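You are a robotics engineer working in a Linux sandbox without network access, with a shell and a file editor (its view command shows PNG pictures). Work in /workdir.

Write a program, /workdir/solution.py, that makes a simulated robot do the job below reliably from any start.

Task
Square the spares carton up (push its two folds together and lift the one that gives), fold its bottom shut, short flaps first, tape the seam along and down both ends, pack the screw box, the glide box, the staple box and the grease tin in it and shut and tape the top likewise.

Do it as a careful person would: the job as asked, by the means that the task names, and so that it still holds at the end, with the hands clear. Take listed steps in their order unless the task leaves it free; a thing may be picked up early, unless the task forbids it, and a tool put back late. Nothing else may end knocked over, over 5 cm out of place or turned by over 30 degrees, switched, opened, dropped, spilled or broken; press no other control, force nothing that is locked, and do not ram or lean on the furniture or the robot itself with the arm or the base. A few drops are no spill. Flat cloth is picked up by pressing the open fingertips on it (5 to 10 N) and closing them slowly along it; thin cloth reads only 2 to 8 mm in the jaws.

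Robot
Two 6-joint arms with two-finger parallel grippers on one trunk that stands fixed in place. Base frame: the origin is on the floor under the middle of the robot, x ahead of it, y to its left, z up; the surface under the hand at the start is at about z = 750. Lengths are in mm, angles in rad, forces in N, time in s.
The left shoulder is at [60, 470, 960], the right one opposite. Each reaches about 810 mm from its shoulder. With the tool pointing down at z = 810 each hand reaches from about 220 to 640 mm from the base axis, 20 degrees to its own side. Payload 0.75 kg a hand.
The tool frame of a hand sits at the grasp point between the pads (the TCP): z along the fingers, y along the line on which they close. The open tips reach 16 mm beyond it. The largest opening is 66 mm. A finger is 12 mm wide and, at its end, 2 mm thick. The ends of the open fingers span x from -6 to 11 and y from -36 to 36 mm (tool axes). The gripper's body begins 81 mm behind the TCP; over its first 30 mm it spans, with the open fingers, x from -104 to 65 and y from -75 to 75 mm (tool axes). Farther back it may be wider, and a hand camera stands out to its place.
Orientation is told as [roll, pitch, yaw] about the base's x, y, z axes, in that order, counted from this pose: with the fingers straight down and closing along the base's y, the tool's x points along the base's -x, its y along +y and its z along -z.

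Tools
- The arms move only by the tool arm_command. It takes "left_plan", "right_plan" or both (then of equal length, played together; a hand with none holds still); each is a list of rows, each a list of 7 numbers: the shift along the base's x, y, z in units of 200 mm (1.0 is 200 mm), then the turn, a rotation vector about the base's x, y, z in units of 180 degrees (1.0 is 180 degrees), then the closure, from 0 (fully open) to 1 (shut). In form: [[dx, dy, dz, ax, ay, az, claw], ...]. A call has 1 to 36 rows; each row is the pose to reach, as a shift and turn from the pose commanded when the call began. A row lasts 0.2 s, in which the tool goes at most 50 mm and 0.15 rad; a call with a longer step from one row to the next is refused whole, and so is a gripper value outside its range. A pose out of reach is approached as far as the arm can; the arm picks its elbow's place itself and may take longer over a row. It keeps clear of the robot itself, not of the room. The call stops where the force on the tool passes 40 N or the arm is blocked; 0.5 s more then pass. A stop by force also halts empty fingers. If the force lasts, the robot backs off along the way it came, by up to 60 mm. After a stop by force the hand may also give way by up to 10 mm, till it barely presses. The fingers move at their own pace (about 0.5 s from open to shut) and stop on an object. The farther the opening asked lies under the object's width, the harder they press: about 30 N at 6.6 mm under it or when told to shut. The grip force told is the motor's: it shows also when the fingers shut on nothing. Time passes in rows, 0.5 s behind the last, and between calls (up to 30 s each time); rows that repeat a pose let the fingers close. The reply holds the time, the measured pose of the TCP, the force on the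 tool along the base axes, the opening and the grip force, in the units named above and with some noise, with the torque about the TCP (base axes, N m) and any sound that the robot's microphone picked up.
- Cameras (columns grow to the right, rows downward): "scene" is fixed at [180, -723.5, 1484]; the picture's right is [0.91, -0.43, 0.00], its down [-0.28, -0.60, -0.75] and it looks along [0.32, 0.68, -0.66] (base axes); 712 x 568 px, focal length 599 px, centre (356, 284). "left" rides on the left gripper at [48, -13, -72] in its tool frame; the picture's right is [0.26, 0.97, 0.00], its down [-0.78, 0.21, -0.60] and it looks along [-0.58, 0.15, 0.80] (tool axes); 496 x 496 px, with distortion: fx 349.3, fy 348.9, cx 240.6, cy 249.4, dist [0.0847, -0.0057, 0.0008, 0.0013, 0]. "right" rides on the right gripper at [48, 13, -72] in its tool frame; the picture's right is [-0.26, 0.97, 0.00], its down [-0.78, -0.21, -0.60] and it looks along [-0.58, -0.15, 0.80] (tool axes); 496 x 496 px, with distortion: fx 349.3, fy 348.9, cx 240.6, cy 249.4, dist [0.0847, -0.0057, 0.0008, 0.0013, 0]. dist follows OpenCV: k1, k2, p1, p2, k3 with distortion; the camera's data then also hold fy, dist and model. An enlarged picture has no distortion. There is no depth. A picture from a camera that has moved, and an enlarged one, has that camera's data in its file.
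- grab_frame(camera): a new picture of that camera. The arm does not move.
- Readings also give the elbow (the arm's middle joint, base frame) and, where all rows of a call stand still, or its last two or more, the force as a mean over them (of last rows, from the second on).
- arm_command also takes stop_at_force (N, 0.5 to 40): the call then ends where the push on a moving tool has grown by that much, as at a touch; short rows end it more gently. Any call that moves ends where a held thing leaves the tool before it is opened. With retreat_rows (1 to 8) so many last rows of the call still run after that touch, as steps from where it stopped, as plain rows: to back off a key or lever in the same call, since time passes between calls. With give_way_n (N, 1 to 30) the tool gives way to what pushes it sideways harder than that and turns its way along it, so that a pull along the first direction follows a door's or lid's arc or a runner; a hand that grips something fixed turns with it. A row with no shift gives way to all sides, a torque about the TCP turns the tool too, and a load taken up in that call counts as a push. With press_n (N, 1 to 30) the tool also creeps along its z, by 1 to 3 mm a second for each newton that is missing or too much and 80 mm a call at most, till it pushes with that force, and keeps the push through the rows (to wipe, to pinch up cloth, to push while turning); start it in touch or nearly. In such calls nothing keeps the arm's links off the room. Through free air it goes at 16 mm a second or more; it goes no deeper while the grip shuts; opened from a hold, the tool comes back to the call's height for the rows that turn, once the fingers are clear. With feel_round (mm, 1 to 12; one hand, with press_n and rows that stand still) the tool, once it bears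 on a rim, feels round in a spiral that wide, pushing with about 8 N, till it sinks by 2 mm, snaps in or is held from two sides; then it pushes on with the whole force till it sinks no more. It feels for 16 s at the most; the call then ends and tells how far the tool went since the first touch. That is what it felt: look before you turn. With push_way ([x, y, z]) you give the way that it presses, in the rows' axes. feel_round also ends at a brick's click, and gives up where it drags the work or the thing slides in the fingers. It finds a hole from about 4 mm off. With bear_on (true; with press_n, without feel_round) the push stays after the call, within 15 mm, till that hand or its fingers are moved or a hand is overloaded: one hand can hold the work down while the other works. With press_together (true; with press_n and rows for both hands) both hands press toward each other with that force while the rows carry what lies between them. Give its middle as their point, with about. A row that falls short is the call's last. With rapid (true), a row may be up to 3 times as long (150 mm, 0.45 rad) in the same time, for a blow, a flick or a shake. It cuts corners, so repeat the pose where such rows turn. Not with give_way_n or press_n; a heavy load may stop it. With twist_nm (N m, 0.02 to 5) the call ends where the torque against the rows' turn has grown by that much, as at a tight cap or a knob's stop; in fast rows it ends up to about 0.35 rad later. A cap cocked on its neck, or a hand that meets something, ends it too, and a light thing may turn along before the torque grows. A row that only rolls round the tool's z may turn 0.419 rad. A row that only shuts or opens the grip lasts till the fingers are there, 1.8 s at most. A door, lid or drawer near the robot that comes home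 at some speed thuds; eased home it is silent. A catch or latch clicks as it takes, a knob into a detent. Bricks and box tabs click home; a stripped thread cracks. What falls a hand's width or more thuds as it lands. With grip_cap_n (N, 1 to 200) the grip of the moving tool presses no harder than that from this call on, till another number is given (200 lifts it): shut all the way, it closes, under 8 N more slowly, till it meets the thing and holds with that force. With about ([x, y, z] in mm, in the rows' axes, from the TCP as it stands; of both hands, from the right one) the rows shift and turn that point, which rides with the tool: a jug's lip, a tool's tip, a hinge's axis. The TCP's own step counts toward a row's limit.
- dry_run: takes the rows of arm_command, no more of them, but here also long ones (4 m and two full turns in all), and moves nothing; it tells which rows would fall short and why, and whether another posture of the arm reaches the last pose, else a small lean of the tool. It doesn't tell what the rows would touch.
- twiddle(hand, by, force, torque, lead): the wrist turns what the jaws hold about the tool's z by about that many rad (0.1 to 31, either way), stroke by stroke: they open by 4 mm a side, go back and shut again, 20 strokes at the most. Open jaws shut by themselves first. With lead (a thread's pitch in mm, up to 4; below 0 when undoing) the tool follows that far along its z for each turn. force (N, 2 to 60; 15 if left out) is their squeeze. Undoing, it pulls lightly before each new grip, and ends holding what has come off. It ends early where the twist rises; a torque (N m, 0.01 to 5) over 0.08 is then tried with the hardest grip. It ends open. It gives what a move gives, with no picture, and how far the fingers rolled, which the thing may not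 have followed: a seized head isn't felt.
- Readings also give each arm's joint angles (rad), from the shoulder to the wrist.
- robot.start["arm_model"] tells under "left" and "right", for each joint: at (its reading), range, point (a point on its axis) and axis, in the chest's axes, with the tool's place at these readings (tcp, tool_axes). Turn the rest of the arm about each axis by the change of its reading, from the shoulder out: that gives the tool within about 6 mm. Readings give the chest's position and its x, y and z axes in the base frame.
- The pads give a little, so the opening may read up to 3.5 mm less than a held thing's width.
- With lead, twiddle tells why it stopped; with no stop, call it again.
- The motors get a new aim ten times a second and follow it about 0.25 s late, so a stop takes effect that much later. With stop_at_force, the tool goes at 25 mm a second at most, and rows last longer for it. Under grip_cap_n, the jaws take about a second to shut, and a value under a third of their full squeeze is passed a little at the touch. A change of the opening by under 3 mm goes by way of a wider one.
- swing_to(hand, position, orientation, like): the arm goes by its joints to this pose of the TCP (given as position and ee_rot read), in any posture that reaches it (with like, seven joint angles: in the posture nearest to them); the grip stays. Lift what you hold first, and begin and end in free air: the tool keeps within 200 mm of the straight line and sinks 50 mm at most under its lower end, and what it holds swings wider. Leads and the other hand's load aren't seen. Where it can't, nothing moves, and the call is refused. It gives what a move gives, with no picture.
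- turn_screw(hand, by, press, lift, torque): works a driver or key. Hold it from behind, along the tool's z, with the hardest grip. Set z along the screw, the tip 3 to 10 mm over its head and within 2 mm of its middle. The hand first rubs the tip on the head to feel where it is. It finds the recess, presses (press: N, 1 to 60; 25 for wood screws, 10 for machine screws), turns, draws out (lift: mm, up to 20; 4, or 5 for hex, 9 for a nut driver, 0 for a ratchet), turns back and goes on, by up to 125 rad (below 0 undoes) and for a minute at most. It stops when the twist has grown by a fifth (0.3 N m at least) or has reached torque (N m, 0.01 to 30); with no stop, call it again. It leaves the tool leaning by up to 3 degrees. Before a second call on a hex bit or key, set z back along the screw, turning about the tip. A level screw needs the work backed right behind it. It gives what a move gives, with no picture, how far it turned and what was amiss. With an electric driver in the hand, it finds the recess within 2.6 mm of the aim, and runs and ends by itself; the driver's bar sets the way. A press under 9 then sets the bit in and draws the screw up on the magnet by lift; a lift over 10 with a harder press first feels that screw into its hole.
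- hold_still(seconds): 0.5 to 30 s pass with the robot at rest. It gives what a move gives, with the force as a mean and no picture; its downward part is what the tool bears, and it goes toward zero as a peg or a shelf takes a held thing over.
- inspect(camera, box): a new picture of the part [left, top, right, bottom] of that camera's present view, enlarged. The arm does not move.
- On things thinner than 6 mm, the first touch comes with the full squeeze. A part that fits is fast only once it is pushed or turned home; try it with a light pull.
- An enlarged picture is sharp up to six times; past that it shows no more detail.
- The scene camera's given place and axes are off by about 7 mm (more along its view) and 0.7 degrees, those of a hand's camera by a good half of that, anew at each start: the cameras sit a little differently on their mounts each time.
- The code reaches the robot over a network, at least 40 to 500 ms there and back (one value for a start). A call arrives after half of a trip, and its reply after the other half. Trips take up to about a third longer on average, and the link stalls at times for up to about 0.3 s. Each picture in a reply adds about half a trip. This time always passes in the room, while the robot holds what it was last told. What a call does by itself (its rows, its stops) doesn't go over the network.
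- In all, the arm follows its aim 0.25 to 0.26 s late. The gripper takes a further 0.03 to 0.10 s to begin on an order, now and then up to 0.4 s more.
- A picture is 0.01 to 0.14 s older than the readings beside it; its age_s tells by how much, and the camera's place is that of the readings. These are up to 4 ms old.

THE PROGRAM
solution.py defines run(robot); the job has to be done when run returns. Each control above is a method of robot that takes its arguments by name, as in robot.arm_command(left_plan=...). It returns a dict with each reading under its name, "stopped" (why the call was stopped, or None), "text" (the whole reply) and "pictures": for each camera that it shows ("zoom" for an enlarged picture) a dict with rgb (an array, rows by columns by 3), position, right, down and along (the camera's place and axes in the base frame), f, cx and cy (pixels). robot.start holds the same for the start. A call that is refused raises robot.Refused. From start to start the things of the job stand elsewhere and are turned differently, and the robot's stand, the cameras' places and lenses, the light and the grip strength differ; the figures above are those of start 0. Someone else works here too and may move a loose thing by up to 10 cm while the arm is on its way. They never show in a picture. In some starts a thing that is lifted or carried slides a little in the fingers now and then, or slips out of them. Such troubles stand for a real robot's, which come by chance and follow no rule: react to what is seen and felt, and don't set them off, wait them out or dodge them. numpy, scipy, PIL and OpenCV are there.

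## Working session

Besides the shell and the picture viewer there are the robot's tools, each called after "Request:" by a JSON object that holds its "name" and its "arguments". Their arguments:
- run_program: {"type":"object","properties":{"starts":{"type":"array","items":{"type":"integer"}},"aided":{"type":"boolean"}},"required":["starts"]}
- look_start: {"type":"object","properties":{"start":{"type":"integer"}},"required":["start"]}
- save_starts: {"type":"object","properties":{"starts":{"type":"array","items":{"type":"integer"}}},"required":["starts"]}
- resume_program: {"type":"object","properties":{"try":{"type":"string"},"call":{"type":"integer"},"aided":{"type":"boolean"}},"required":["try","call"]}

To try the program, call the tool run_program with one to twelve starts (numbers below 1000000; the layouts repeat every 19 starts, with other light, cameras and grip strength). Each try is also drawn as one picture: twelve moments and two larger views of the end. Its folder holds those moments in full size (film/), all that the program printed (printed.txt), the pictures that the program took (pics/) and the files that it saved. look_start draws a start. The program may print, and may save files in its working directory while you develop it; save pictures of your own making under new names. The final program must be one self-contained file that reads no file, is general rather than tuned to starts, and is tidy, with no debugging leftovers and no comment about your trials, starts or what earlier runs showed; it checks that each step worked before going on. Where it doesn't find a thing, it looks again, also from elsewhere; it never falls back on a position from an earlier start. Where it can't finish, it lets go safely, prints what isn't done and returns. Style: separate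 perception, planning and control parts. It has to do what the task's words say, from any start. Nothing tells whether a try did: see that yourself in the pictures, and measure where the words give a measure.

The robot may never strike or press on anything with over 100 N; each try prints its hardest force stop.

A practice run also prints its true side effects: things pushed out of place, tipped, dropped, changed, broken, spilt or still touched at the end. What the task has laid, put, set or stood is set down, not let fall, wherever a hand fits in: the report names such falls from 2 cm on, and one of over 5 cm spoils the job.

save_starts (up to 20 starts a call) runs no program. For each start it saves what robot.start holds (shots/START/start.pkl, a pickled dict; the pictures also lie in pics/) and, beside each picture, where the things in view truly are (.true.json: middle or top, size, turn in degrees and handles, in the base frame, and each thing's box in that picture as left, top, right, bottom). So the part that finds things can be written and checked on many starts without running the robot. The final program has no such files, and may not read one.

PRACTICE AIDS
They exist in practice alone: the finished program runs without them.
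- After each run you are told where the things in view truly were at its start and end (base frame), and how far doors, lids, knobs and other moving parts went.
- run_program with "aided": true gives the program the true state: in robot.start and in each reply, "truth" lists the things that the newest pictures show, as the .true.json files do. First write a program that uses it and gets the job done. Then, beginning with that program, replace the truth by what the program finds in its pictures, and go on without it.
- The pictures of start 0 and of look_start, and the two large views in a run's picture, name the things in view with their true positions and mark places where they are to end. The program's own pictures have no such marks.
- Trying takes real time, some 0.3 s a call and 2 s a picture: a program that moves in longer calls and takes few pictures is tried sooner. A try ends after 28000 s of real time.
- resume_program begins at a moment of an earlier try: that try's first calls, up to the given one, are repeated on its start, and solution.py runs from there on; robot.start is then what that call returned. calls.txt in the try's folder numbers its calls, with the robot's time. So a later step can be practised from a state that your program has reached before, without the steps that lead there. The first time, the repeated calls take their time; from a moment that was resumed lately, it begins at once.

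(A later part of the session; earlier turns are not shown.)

```bash
cd /workdir && ls && wc -l src/*.py
```

```text
__pycache__
an
b.sh
dev
ed.py
l.sh
lib.py
off.py
old
ortho.py
pics
py
res.py
runs
sheet.py
shots
solution.py
src
start0
v.sh
view
  170 src/a_geometry.py
  217 src/b_camera.py
  295 src/c_things.py
   48 src/e_ways.py
  280 src/f_plan.py
  151 src/g_arms.py
   57 src/h_eyes.py
  213 src/i_moves.py
  218 src/j_job.py
 1649 total
```

```bash
cd /workdir && cat src/a_geometry.py src/b_camera.py src/c_things.py
```

```text
import copy
import math
from types import SimpleNamespace

import cv2
import numpy as np
from scipy.spatial.transform import Rotation

# ======================================================================================
# Geometry. Lengths are in mm; angles are in degrees, but for joints and rotation vectors.
# ======================================================================================

X, Y, Z = np.eye(3)
TABLE = 750.0
TOOL_DOWN = np.diag([-1.0, 1.0, -1.0])
SIDES = ('left', 'right')
END = {'left': -1, 'right': 1}


class Trouble(Exception):
    """A step has not worked."""


class Slip(Trouble):
    """A held thing has left the fingers."""


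def vec(*values):
    return np.array(values, float)


def unit(v):
    return np.asarray(v, float) / np.linalg.norm(v, axis=-1, keepdims=True)


def sin(degrees):
    return math.sin(math.radians(degrees))


def cos(degrees):
    return math.cos(math.radians(degrees))


def bearing(v):
    return math.degrees(math.atan2(v[1], v[0]))


def wrap(angle, period=360):
    return (angle + period / 2) % period - period / 2


def spin(vector):
    return cv2.Rodrigues(np.asarray(vector, float))[0]


def turn(axis, degrees):
    return spin(unit(axis) * math.radians(degrees))


def rotvec(R):
    return Rotation.from_matrix(R).as_rotvec()


def aim(z, y):
    """Tool axes with the fingers along z that close as nearly along y as they can."""
    z = unit(z)
    x = unit(np.cross(y, z))
    return np.column_stack([x, np.cross(z, x), z])


class Pose:
    def __init__(self, p=(0, 0, 0), R=np.eye(3)):
        self.p, self.R = np.array(p, float), np.array(R, float)

    def __matmul__(self, other):
        if isinstance(other, Pose):
            return Pose(self.p + self.R @ other.p, self.R @ other.R)
        return np.asarray(other, float) @ self.R.T + self.p

    def __add__(self, shift):
        return Pose(self.p + shift, self.R)

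    def __sub__(self, shift):
        return Pose(self.p - shift, self.R)

    @property
    def yaw(self):
        return bearing(self.R[:, 0])

    def inv(self):
        return Pose(-self.R.T @ self.p, self.R.T)

    def turned(self, axis, degrees, about):
        Q = turn(axis, degrees)
        return Pose(about + Q @ (self.p - about), Q @ self.R)

    def toward(self, other, share):
        return Pose(self.p + share * (other.p - self.p), spin(share * rotvec(other.R @ self.R.T)) @ self.R)

    def gap(self, other):
        return np.linalg.norm(other.p - self.p), np.linalg.norm(rotvec(other.R @ self.R.T))


def level(x, y, z, yaw):
    return Pose((x, y, z), turn(Z, yaw))


def tool_with(spot, at, R):
    """The tool pose with axes R that has this spot of the tool at this place."""
    return Pose(at - R @ np.asarray(spot, float), R)


# ======================================================================================
# Arm model
# ======================================================================================

SHOULDER = {'left': vec(60, 470, 960), 'right': vec(60, -470, 960)}
UPPER_ARM, FOREARM, HAND = math.hypot(59.5, 300), 300.0, 199.7
STIFFNESS = vec(72, 480, 420, 36, 75, 12)
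JOINT_RANGE = np.array([[-3.05, 3.05], [-1.815, 1.22], [0.035, 3.1], [-3.05, 3.05], [-1.83, 2.2], [-3.05, 3.05]])


def forward(side, q):
    m = END[side]
    upper = spin(m * q[0] * Z) @ spin(q[1] * Y)
    fore = upper @ spin((q[2] - math.pi / 2) * Y)
    L = fore @ spin(m * q[3] * X) @ spin(q[4] * Y) @ spin(m * q[5] * X)
    wrist = SHOULDER[side] + upper @ vec(59.5, 0, 300) + FOREARM * fore[:, 0]
    return Pose(wrist + HAND * L[:, 0], np.column_stack([-L[:, 2], L[:, 1], L[:, 0]]))


def stretch(side, pose):
    return np.linalg.norm(pose.p - HAND * pose.R[:, 2] - SHOULDER[side])


def within_reach(side, pose, most=603.0):
    arm = pose.p - HAND * pose.R[:, 2] - SHOULDER[side]
    return pose - arm * max(0, 1 - most / np.linalg.norm(arm))


def posture(side, pose, flipped=False):
    """The joint angles, elbow up, that come nearest to this pose; a flipped wrist is bent the other way."""
    w = within_reach(side, pose).p - HAND * pose.R[:, 2] - SHOULDER[side]
    d = np.linalg.norm(w)
    waist, rise = math.atan2(w[1], w[0]), math.asin(w[2] / d)
    upper = rise + math.acos((UPPER_ARM ** 2 + d * d - FOREARM ** 2) / (2 * UPPER_ARM * d))
    fore = math.acos((FOREARM ** 2 + d * d - UPPER_ARM ** 2) / (2 * FOREARM * d)) - rise
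    lean = math.atan2(300, 59.5) - upper
    W = (spin(waist * Z) @ spin(fore * Y)).T @ np.column_stack([pose.R[:, 2], pose.R[:, 1], -pose.R[:, 0]])
    s, m = -1 if flipped else 1, END[side]
    roll, pitch = math.atan2(s * W[1, 0], -s * W[2, 0]), s * math.acos(np.clip(W[0, 0], -1, 1))
    return vec(m * waist, lean, fore - lean + math.pi / 2, m * roll, pitch, m * math.atan2(s * W[0, 1], s * W[0, 2]))


def leeway(side, pose, flipped=False):
    """How far, in rad, this pose is from a joint's stop, a straight wrist and a straight elbow."""
    q = posture(side, pose, flipped)
    stops = np.min(np.minimum(q - JOINT_RANGE[:, 0], JOINT_RANGE[:, 1] - q))
    return min(stops, abs(q[4]) - 0.1, (603 - stretch(side, pose)) / 100)


def pushing(side, pose, force, spot=(0, 0, 0)):
    """The command under which the soft arm, held at this pose, pushes with this force at this spot of the tool."""
    q = posture(side, pose)
    at = forward(side, q) @ spot
    torque = vec(*((forward(side, q + 1e-4 * e) @ spot - at) @ force / 0.1 for e in np.eye(6)))
    q = q + torque / STIFFNESS
    return forward(side, np.r_[q[0], min(q[1], JOINT_RANGE[1, 1]), max(q[2], 0.3), q[3:]])


# ======================================================================================
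# Perception: cameras and their calibration
# ======================================================================================

# For each colour: its hue, by how much that may differ, and its least saturation.
COLOURS = {'card': (33, 11, 0.27), 'orange': (32, 9, 0.56), 'red': (3, 11, 0.33),
           'yellow': (46, 8, 0.38), 'green': (133, 30, 0.24), 'blue': (217, 16, 0.32)}
FINGER_SHAPE = np.array([(x, y, z) for xs, ys, z in (((-4, 10), (-1, 3), 17), ((-23, 30), (-1, 22), -55)) for x in xs for y in ys], float)


def read_pose(reply, side):
    R = Rotation.from_euler('xyz', reply[side + '_ee_rot']).as_matrix() @ TOOL_DOWN
    return Pose(reply[side + '_position'], R)


def joint_angles(reply, side):
    return np.delete(np.array(reply[side + '_joint angles'], float), 2)


def camera_pose(data):
    """A camera's pose: x right, y down, z along the view."""
    return Pose(data['position'], Rotation.from_matrix(np.column_stack([data['right'], data['down'], data['along']])).as_matrix())


def sample(image, pixels):
    """The image's values at these places, and 0 outside it."""
    places = np.nan_to_num(pixels, nan=-9.0).clip(-9, 9999).astype(np.float32).reshape(-1, 2)
    places = np.resize(places, (len(places) // 1024 + 1, 1024, 2))
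    return cv2.remap(image, places, None, cv2.INTER_LINEAR).ravel()[:pixels.size // 2].reshape(pixels.shape[:-1])


def fill(image, corners, value=1):
    cv2.fillConvexPoly(image, np.round(8 * cv2.convexHull(corners.clip(-3e3, 3e3).astype(np.float32))).astype(np.int32), value, shift=3)


def robust_step(slope, gaps, trust, scale, prior, offset, rounds=5):
    """The step that closes most of the gaps, for a state that lies off its prior guess; and how sure the result is."""
    step = 0 * offset
    for _ in range(rounds):
        weighted = slope.T * trust / (scale ** 2 + 4 * (gaps - slope @ step) ** 2)
        sureness = weighted @ slope + prior
        step = np.linalg.solve(sureness, weighted @ gaps - prior @ offset)
    return step, sureness


class Picture:
    """A hand camera's picture without its distortion. Clear marks where neither a finger nor the frame is."""

    def __init__(self, data, side, joints, opening):
        self.side, self.joints, self.opening = side, joints, opening
        self.focal, self.centre = vec(data['f'], data.get('fy', data['f'])), vec(data['cx'], data['cy']) - 0.5
        lens = np.array([[self.focal[0], 0, self.centre[0]], [0, self.focal[1], self.centre[1]], [0, 0, 1]])
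        dist = np.array(data['dist'] if data.get('dist') is not None else np.zeros(5), float)
        self.rgb = cv2.undistort(np.ascontiguousarray(data['rgb'][:, :, :3]), lens, dist)
        self.framed = cv2.undistort(np.ones(self.rgb.shape[:2], np.float32), lens, dist) > 0.99
        self.eye = self.clear = None
        self.cast, self.paints = np.ones(3, np.float32), {}

    def place(self, hand, eye, cast):
        self.eye, self.cast, self.paints = eye, cast, {}
        clear = self.framed.astype(np.uint8)
        for way in (-1, 1):
            fill(clear, self.project(hand @ ((FINGER_SHAPE + (0, self.opening / 2, 0)) * (1, way, 1)), nearest=3), 0)
        self.clear = cv2.erode(clear, np.ones((7, 7), np.uint8), borderValue=0).astype(np.float32)

    def project(self, points, nearest=None):
        """Pixel places of points in the base frame; NaN for those behind the camera, unless they are to count as nearest."""
        q = (np.asarray(points, float) - self.eye.p) @ self.eye.R
        depth = np.maximum(q[..., 2:], nearest) if nearest else np.where(q[..., 2:] > 10, q[..., 2:], np.nan)
        return q[..., :2] / depth * self.focal + self.centre

    def sight(self, pixels):
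        """Directions through these pixels, in the camera's axes."""
        return unit(np.c_[(pixels - self.centre) / self.focal, np.ones(len(pixels))])

    def paint(self, colour):
        """How surely each pixel has this colour, or lies on a label within it, and how much of the colour it has."""
        if colour not in self.paints:
            rgb = cv2.GaussianBlur(self.rgb.astype(np.float32), (0, 0), 0.6) / self.cast
            hue, saturation, value = cv2.split(cv2.cvtColor(rgb, cv2.COLOR_RGB2HSV))
            wanted, leeway_of_hue, least = COLOURS[colour]
            amount = saturation * value
            right_hue = np.clip(1.5 - np.abs(wrap(hue - wanted)) / (leeway_of_hue + 70 / (amount + 4)), 0, 0.7) / 0.7
            sure = right_hue * np.clip(0.5 + (saturation - least) / 0.12, 0, 1) * np.clip(amount / 4 - 1, 0, 1)
            if colour != 'card':
                patches = cv2.morphologyEx((sure > 0.2).astype(np.uint8), cv2.MORPH_CLOSE, np.ones((5, 5), np.uint8))
                cv2.drawContours(patches, cv2.findContours(patches, cv2.RETR_EXTERNAL, cv2.CHAIN_APPROX_SIMPLE)[0], -1, 1, cv2.FILLED)
                sure = np.maximum(sure, cv2.erode(patches, np.ones((3, 3), np.uint8)))
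            self.paints[colour] = sure.astype(np.float32), (amount * right_hue).astype(np.float32)
        return self.paints[colour]


class Calibration:
    """For each arm: the zero errors of its joints, how its shoulder and its camera sit, and that camera's colour cast."""

    SPREAD = np.tile(np.r_[np.radians([1.2, 0.35, 0.35, 3, 2, 4]), 3, 3, 8, np.radians([0.4] * 3), 3, 3, 3, np.radians([0.3, 0.3])], 2)

    def __init__(self, start):
        self.mount = {side: read_pose(start, side).inv() @ camera_pose(start['pictures'][side]) for side in SIDES}
        self.cast = {side: np.ones(3, np.float32) for side in SIDES}
        self.zero, self.camera, self.shoulder = {}, {}, {}
        self.sureness = np.eye(len(self.SPREAD))
        self.assume(0 * self.SPREAD)

    def assume(self, errors):
        """Takes these errors, which count in spreads."""
        self.errors = errors
        for side, e in zip(SIDES, (errors * self.SPREAD).reshape(2, -1)):
            self.zero[side], self.camera[side] = e[:6], self.mount[side] @ Pose(e[6:9], spin(e[9:12]))
            self.shoulder[side] = Pose(SHOULDER[side] + e[12:15], spin([*e[15:], 0])) @ Pose(-SHOULDER[side])

    def hand(self, side, joints):
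        return self.shoulder[side] @ forward(side, joints + self.zero[side])

    def readings(self, side, pose, flipped):
        return wrap(posture(side, self.shoulder[side].inv() @ pose, flipped) - self.zero[side], 2 * math.pi)

    def eye(self, picture):
        return self.hand(picture.side, picture.joints) @ self.camera[picture.side]

    def place(self, picture):
        picture.place(self.hand(picture.side, picture.joints), self.eye(picture), self.cast[picture.side])
        return picture

    @staticmethod
    def _features(picture):
        grey = cv2.cvtColor(picture.rgb, cv2.COLOR_RGB2GRAY)
        grey = (255 * (grey / 255.0) ** 0.7).astype(np.uint8)
        spots, looks = cv2.SIFT_create(2500, contrastThreshold=0.015).detectAndCompute(grey, picture.clear.astype(np.uint8))
        if looks is None or len(spots) < 2:
            return np.zeros((2, 3)) + Z, np.zeros((2, 128), np.float32)
        return picture.sight(np.array([s.pt for s in spots]) - 0.25), np.sqrt(looks / looks.sum(1, keepdims=True))

    @staticmethod
    def _skew(base, u, v):
        """The angle by which two rays from the ends of a base line miss each other."""
        spread = np.sum(np.cross(base, u) ** 2 + np.cross(base, v) ** 2, -1)
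        return np.sum(base * np.cross(u, v), -1) / np.sqrt(spread + 1e-9)

    def _match(self, first, second, features_1, features_2):
        likeness = features_1[1] @ features_2[1].T
        best, back = likeness.argmax(1), likeness.argmax(0)
        distance = np.sqrt(np.maximum(2 + 2 * np.partition(-likeness, 1, axis=1)[:, :2], 0))
        sure = np.flatnonzero((back[best] == np.arange(len(best))) & (distance[:, 0] < 0.78 * distance[:, 1]))
        u, v = features_1[0][sure], features_2[0][best[sure]]
        skew = self._skew(second.eye.p - first.eye.p, u @ first.eye.R.T, v @ second.eye.R.T)
        near = (np.abs(skew) < 0.1) & (np.linalg.norm(u - v, axis=1) > 0.01)
        u, v = u[near], v[near]
        if len(u) >= 12:
            _, fits = cv2.findEssentialMat(u[:, :2] / u[:, 2:], v[:, :2] / v[:, 2:], np.eye(3), cv2.RANSAC, 0.99, 0.004, 300)
            if fits is not None and fits.sum() >= 10:
                keep = np.flatnonzero(fits)
                keep = keep[::len(keep) // 60 + 1]
                return u[keep], v[keep]
        return u[:0], v[:0]

    def _balance(self, pictures):
        """Takes the dull, dark parts of the pictures for grey."""
        for side in SIDES:
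            pixels = np.concatenate([p.rgb[::4, ::4].reshape(-1, 3) for p in pictures if p.side == side]).astype(np.float32)
            grey = pixels[(np.ptp(pixels, axis=1) < 0.22 * pixels.max(1)) & (np.abs(pixels[:, 1] - 65) < 40)].mean(0)
            self.cast[side] = grey / grey[1]

    def fit(self, pictures):
        """Fits the errors to what the pictures have in common."""
        features = [self._features(p) for p in pictures]
        pairs = [(i, j, *self._match(pictures[i], pictures[j], features[i], features[j]))
                 for i in range(len(pictures)) for j in range(i) if pictures[i].eye.gap(pictures[j].eye)[0] > 25]
        first, second = (np.concatenate([np.full(len(p[2]), p[k]) for p in pairs]) for k in (0, 1))
        u, v = (np.concatenate([p[k] for p in pairs]) for k in (2, 3))
< truncated lines 341-376 >
...] = self.sureness
        places(robust_step(slope, gaps, plain, 2.0, prior, 0 * prior[0])[0])
        for picture in pictures:
            self.place(picture)

    @property
    def doubt(self):
        """How unsure the hands' places remain, in mm."""
        doubts = (np.sqrt(np.diag(np.linalg.inv(self.sureness))) * self.SPREAD).reshape(2, -1)
        return np.linalg.norm(doubts[:, :5] * [500, 500, 350, 200, 200], axis=1).max()


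# ======================================================================================
# Perception: the shapes of the things, as convex parts of one colour each
# ======================================================================================

LENGTH, WIDTH, CARD = 220.0, 150.0, 3.5
ITEMS = {'glide box': ('green', (70, 52, 55)), 'screw box': ('blue', (75, 50, 35)),
         'staple box': ('yellow', (80, 45, 28)), 'grease tin': ('red', (52, 52, 40))}


def block(size, middle=(0, 0, 0)):
    return np.array([(x, y, z) for x in (-0.5, 0.5) for y in (-0.5, 0.5) for z in (-0.5, 0.5)]) * size + middle


def drum(radius, height, middle=(0, 0, 0)):
    return np.array([(radius * cos(a), radius * sin(a), z) for a in range(0, 360, 15) for z in (-height / 2, height / 2)]) + middle


class Shape:
    """A thing's state holds x, y, the height of what it rests on, its yaw, and what else may change about it.

    Spread tells how far each of these may be from what was guessed, and turns how it may stand if it has been moved.
    Match is the share of its outline that was seen; it counts as found from the first mark on, and surely so from the second."""

    spread, turns, marks = vec(30, 30, 1.5, 15), range(-40, 41, 10), (0.55, 0.75)
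    match = doubt = 0.0

    def __init__(self, *state):
        self.state = vec(*state)

    def like(self, state):
        other = copy.copy(self)
        other.state = np.array(state, float)
        return other

    def moved(self, pose):
        return self.like([*pose.p[:2], self.state[2], pose.yaw, *self.state[4:]])

    @property
    def pose(self):
        return level(*self.state[:2], self.state[2] + self.size[2] / 2, self.state[3])


class Item(Shape):
    marks = (0.42, 0.6)

    def __init__(self, name, x, y, floor, yaw=0):
        super().__init__(x, y, floor, yaw)
        self.name, self.round = name, name == 'grease tin'
        self.colour, self.size = ITEMS[name][0], vec(*ITEMS[name][1])
        self.turns = [0] if self.round else range(-90, 90, 15)

    def parts(self):
        return [(self.colour, self.pose @ (drum(self.size[0] / 2, self.size[2]) if self.round else block(self.size)))]


class Carton(Shape):
    """The carton, with x along its seam toward the right hand. Where it lies, its upper flaps are those near the robot.

    Its state goes on with the angle between its walls, and those by which the left, right, far and near upper flaps
    are folded in. The lower flaps are all open or all shut."""

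    name, colour = 'carton', 'card'

    def __init__(self, x, y, yaw, lying, lower_shut, corner=90, flaps=(0, 0, 0, 0)):
        super().__init__(x, y, TABLE, yaw, corner, *flaps)
        self.lying, self.lower_shut = lying, lower_shut

    @property
    def corner(self):
        return self.state[4]

    @property
    def flaps(self):
        return self.state[5:]

    @property
    def spread(self):
        flat = self.corner < 10
        return vec(30, 30, 0.3 if flat else 1, 15, 1 if flat or self.lower_shut else 6, *[0.3 if flat else 1 if flap > 80 else 8 for flap in self.flaps])

    @property
    def size(self):
        return vec(LENGTH + 2 * CARD, WIDTH + 2 * CARD, WIDTH * sin(self.corner) + 2 * CARD if self.lying else 99.5 if self.lower_shut else 250)

    @property
    def top(self):
        return max(part[:, 2].max() for _, part in self.parts())

    def with_flaps(self, *flaps):
        return self.like([*self.state[:5], *flaps])

    def opened(self, corner):
        """The lying carton with its walls at this angle, and the lowest one where it is."""
        middle = self.pose @ vec(WIDTH / 2 * (cos(corner) - cos(self.corner)), 0, 0)
        return Carton(*middle[:2], self.state[3], True, False, corner)

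    def rolled(self):
        """The carton after its near side has been rolled to the top."""
        if self.lying:
            return Carton(*self.state[[0, 1, 3]], False, self.lower_shut, self.corner)
        return Carton(*self.state[[0, 1, 3]], True, self.flaps.min() > 70)

    def parts(self):
        pose, side = self.pose @ Pose(R=turn(X, 90 * self.lying)), vec(cos(self.corner), sin(self.corner), 0)
        walls = [(-LENGTH / 2 * X, side), (LENGTH / 2 * X, -side), (WIDTH / 2 * side, X), (-WIDTH / 2 * side, -X)]
        parts = []
        for (middle, along), flap, (width, hinge, length) in zip(walls, self.flaps, [(WIDTH, 44.5, 75)] * 2 + [(LENGTH, 48, 77)] * 2):
            wall = pose @ level(*middle, bearing(along)) @ Pose((0, CARD / 2, 0))
            parts.append(wall @ block((width, CARD, 2 * hinge)))
            for up, angle in ((1, flap), (-1, 90 * self.lower_shut)):
                parts.append(wall @ Pose((0, 0, up * hinge), turn(X, up * angle)) @ block((width - 3, CARD, length), (0, 0, up * length / 2)))
        return [('card', part) for part in parts]


class Gun(Shape):
    """The tape gun on its side; its place is that of its roll. Its own frame lies in the roller, with x toward the nose."""

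    name, colour = 'tape gun', 'orange'
    ROLL = vec(-105.5, 60, 0)
    PARTS = [('orange', drum(54.6, 49, ROLL)), ('red', block((132, 21.3, 30), (-230.5, 33, -0.5)))]
    size = vec(110, 110, 58)

    @property
    def frame(self):
        return self.pose @ Pose(-self.ROLL)

    def parts(self):
        return [(colour, self.frame @ part) for colour, part in self.PARTS]


class HeldGun(Gun):
    """The gun in a hand; its state is the shift and the turn (in degrees) by which it differs from the hold it should have."""

    spread, marks = vec(6, 1.5, 4, 3, 4, 2), (0.35, 0.6)

    def __init__(self, hand, hold):
        super().__init__(*np.zeros(6))
        self.hand, self.usual = hand, hold

    @property
    def hold(self):
        return Pose(self.usual.p + self.state[:3], spin(np.radians(self.state[3:])) @ self.usual.R)

    @property
    def frame(self):
        return self.hand @ self.hold.inv()


# ======================================================================================
# Perception: fitting a shape's outline to the pictures
# ======================================================================================

class Outline:
    """Points on a shape's outline where a picture can show it, with the outward direction there."""

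    def __init__(self, parts, picture, spacing=6.0):
        self.picture = picture
        covered, first, rows = np.zeros(picture.clear.shape, np.float32), 0, [np.zeros((0, 6))]
        for number, (_, corners) in enumerate(parts):
            pixels = picture.project(corners)
            if np.abs(pixels).max() < 3e3:
                fill(covered, pixels)
                ring = cv2.convexHull(pixels.astype(np.float32), returnPoints=False)[:, 0]
                lengths = np.linalg.norm(pixels[np.roll(ring, -1)] - pixels[ring], axis=1)
                run = np.arange(spacing / 2, lengths.sum(), spacing)
                edge = np.searchsorted(np.cumsum(lengths), run)
                a, b, share = ring[edge], np.roll(ring, -1)[edge], 1 - (np.cumsum(lengths)[edge] - run) / lengths[edge]
                depths = (corners - picture.eye.p) @ picture.eye.R[:, 2]
                share = share * depths[a] / (share * depths[a] + (1 - share) * depths[b])
                rows.append(np.c_[a + first, b + first, share, unit(pixels[b] - pixels[a])[:, ::-1] * (1, -1), np.full(len(a), number)])
            first += len(corners)
        self.rows = np.concatenate(rows)
        pixels = picture.project(self.points(parts))
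        self.rows = self.rows[(sample(covered, pixels + 2.5 * self.outward) < 0.3) & (sample(picture.clear, pixels) > 0.5)]
        self.colours = np.array([colour for colour, _ in parts])[self.rows[:, 5].astype(int)]

    @property
    def outward(self):
        return self.rows[:, 3:5]

    def points(self, parts):
        corners = np.concatenate([part for _, part in parts])
        a, b = corners[self.rows[:, 0].astype(int)], corners[self.rows[:, 1].astype(int)]
        return a + (b - a) * self.rows[:, 2:3]

    def across(self, parts):
        """Where the points lie along their outward directions."""
        return np.sum(self.picture.project(self.points(parts), nearest=10) * self.outward, 1)

    def paint(self, pixels, kind=0):
        values = np.zeros(pixels.shape[:-1], np.float32)
        for colour in set(self.colours):
            values[self.colours == colour] = sample(self.picture.paint(colour)[kind], pixels[self.colours == colour])
        return values

    def edges(self, parts, reach):
        """How far outside each point its colour ends, in pixels, and how plainly."""
        steps, rows = np.arange(-reach - 4, reach + 5), np.arange(len(self.rows))
        pixels = self.picture.project(self.points(parts))[:, None] + steps[:, None] * self.outward[:, None]
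        sure, amount, clear = self.paint(pixels), self.paint(pixels, 1), sample(self.picture.clear, pixels)
        drop = (np.maximum(sure[:, 1:-7], sure[:, 2:-6]) + sure[:, 3:-5]) / 2 - (sure[:, 6:-2] + sure[:, 7:-1] + sure[:, 8:]) / 3
        drop *= clear[:, 7:-1] * clear[:, 2:-6]
        best = np.argmax(drop - 0.3 * np.abs(steps[4:-4]) / reach, axis=1)
        near = best[:, None] + np.arange(1, 7)
        fall = np.maximum(amount[rows[:, None], near] - amount[rows[:, None], near + 1], 0) ** 2 + 1e-6
        return np.sum(fall * (steps[near] + 0.5), 1) / fall.sum(1), np.clip(2 * drop[rows, best] - 0.4, 0, 1)


def refine(guess, pictures, reaches=(14, 10, 6, 4, 3, 3)):
    """The shape whose outline lies on the edges in the pictures."""
    shape, spread = guess, guess.spread
    unity = np.eye(len(spread))
    for reach in reaches:
        parts = shape.parts()
        outlines = [outline for outline in (Outline(parts, picture) for picture in pictures) if len(outline.rows) > 3]
        if not outlines:
            return guess
        gaps, plain = np.concatenate([outline.edges(parts, reach) for outline in outlines], axis=1)
        places = [np.concatenate([outline.across(moved) for outline in outlines])
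                  for moved in [parts] + [shape.like(shape.state + 0.01 * spread * e).parts() for e in unity]]
        slope = (np.column_stack(places[1:]) - places[0][:, None]) / 0.01
        step, sureness = robust_step(slope, gaps, plain, 0.7 * reach, unity, (shape.state - guess.state) / spread)
        shape = shape.like(shape.state + step * spread)
    shape.match = np.sum(plain * (np.abs(gaps - slope @ step) < 2.2)) / (len(plain) + 3)
    shape.doubt = np.linalg.norm((np.sqrt(np.diag(np.linalg.inv(sureness))) * spread)[:2])
    return shape


def search(guess, pictures, turns, reach=36):
    """The shape, shifted and turned, that has most of its colour inside its outline and least outside."""
    shifts = np.array([(x, y, 0) for x in range(-reach, reach + 1, 6) for y in range(-reach, reach + 1, 6)])
    best = (-np.inf, guess)
    for yaw in turns:
        shape = guess.like(guess.state + yaw * np.eye(len(guess.state))[3])
        parts, total, count = shape.parts(), 0, 10
        for outline in (Outline(parts, picture, 12.0) for picture in pictures):
            pixels = outline.picture.project(outline.points(parts)[:, None] + shifts)
            inner, outer = (outline.paint(pixels + k * outline.outward[:, None]) for k in (-3.0, 5.0))
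            clear = sample(outline.picture.clear, pixels)
            total, count = total + np.sum(clear * (inner - outer), 0), count + clear.sum(0)
        score = total / count - 2e-4 * np.linalg.norm(shifts, axis=1)
        if score.max() > best[0]:
            best = (score.max(), shape.moved(shape.pose + shifts[score.argmax()]))
    return best[1]


def best_of(shapes):
    found = [shape for shape in shapes if shape.match > shape.marks[0] and shape.doubt < 4]
    return max(found, key=lambda shape: shape.match, default=None)


def recognise(guesses, pictures):
    """The guess that the pictures bear out best: near its place, or else as far off as it may have been moved."""
    fits = [refine(search(guess, pictures, (0,) if len(guess.turns) == 1 else (0, -6, 6)), pictures) for guess in guesses]
    if max(fit.match for fit in fits) < guesses[0].marks[1]:
        fits += [refine(search(guess, pictures, guess.turns, 120), pictures) for guess in guesses]
    return best_of(fits)


def discover(shape, pictures):
    """The shape at the best of the places, within reach, round which the pictures show most of its colour."""
    grid = np.stack([*np.meshgrid(np.arange(180, 640, 5.0), np.arange(-750, 650, 5.0)), np.full((280, 92), shape.pose.p[2] + shape.size[2] / 2)], -1)
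    total, seen = np.zeros(grid.shape[:2], np.float32), 0.3
    for picture in pictures:
        pixels = picture.project(grid)
        total, seen = total + sample(picture.paint(shape.colour)[0] * picture.clear, pixels), seen + sample(picture.clear, pixels)
    share = cv2.GaussianBlur(total / seen, (0, 0), shape.size[0] / 15)
    peaks = (share == cv2.dilate(share, np.ones((9, 9), np.uint8))) & (share > 0.08)
    places = grid[peaks][np.argsort(-share[peaks])][:4]
    return best_of(refine(search(shape.moved(level(*place, shape.state[3])), pictures, shape.turns), pictures) for place in places)


def colour_share(colour, points, pictures):
    """The share of these points that show this colour, in the picture that shows most of them."""
    return max(np.mean(sample(picture.paint(colour)[0] * picture.clear, picture.project(points))) for picture in pictures)


def short_flap_angle(carton, side, pictures):
    """The angle at which the pictures show the free edge of this short flap most plainly."""
    angles, plain = np.arange(-10, 125, 2), 0
    edges = [[(END[side] * (LENGTH / 2 - 75 * sin(angle)), w, 46 + 75 * cos(angle)) for w in range(-60, 71, 5)] for angle in angles]
    for picture in pictures:
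        grey = cv2.GaussianBlur(np.log(picture.rgb.mean(2, dtype=np.float32) + 10), (0, 0), 2)
        slope = np.hypot(*np.gradient(grey)) * picture.clear
        plain = plain + np.sqrt(sample(slope, picture.project(carton.pose @ edges))).mean(1) / len(pictures)
    return angles[plain.argmax()] if plain.max() > 0.14 else 0


def tape_cover(carton, pictures):
    """How much of the seam, on both its sides, and of the upper part of each end wall shows tape."""
    seam = [(a, w, 51.5) for a in range(-100, 101, 10) for w in (-7, 7)]
    legs = [[(end * (LENGTH / 2 + CARD), w, z) for w in (-7, 0, 7) for z in (20, 26, 32, 38)] for end in (-1, 1)]
    return [colour_share('orange', carton.pose @ points, pictures) for points in (seam, *legs)]
```

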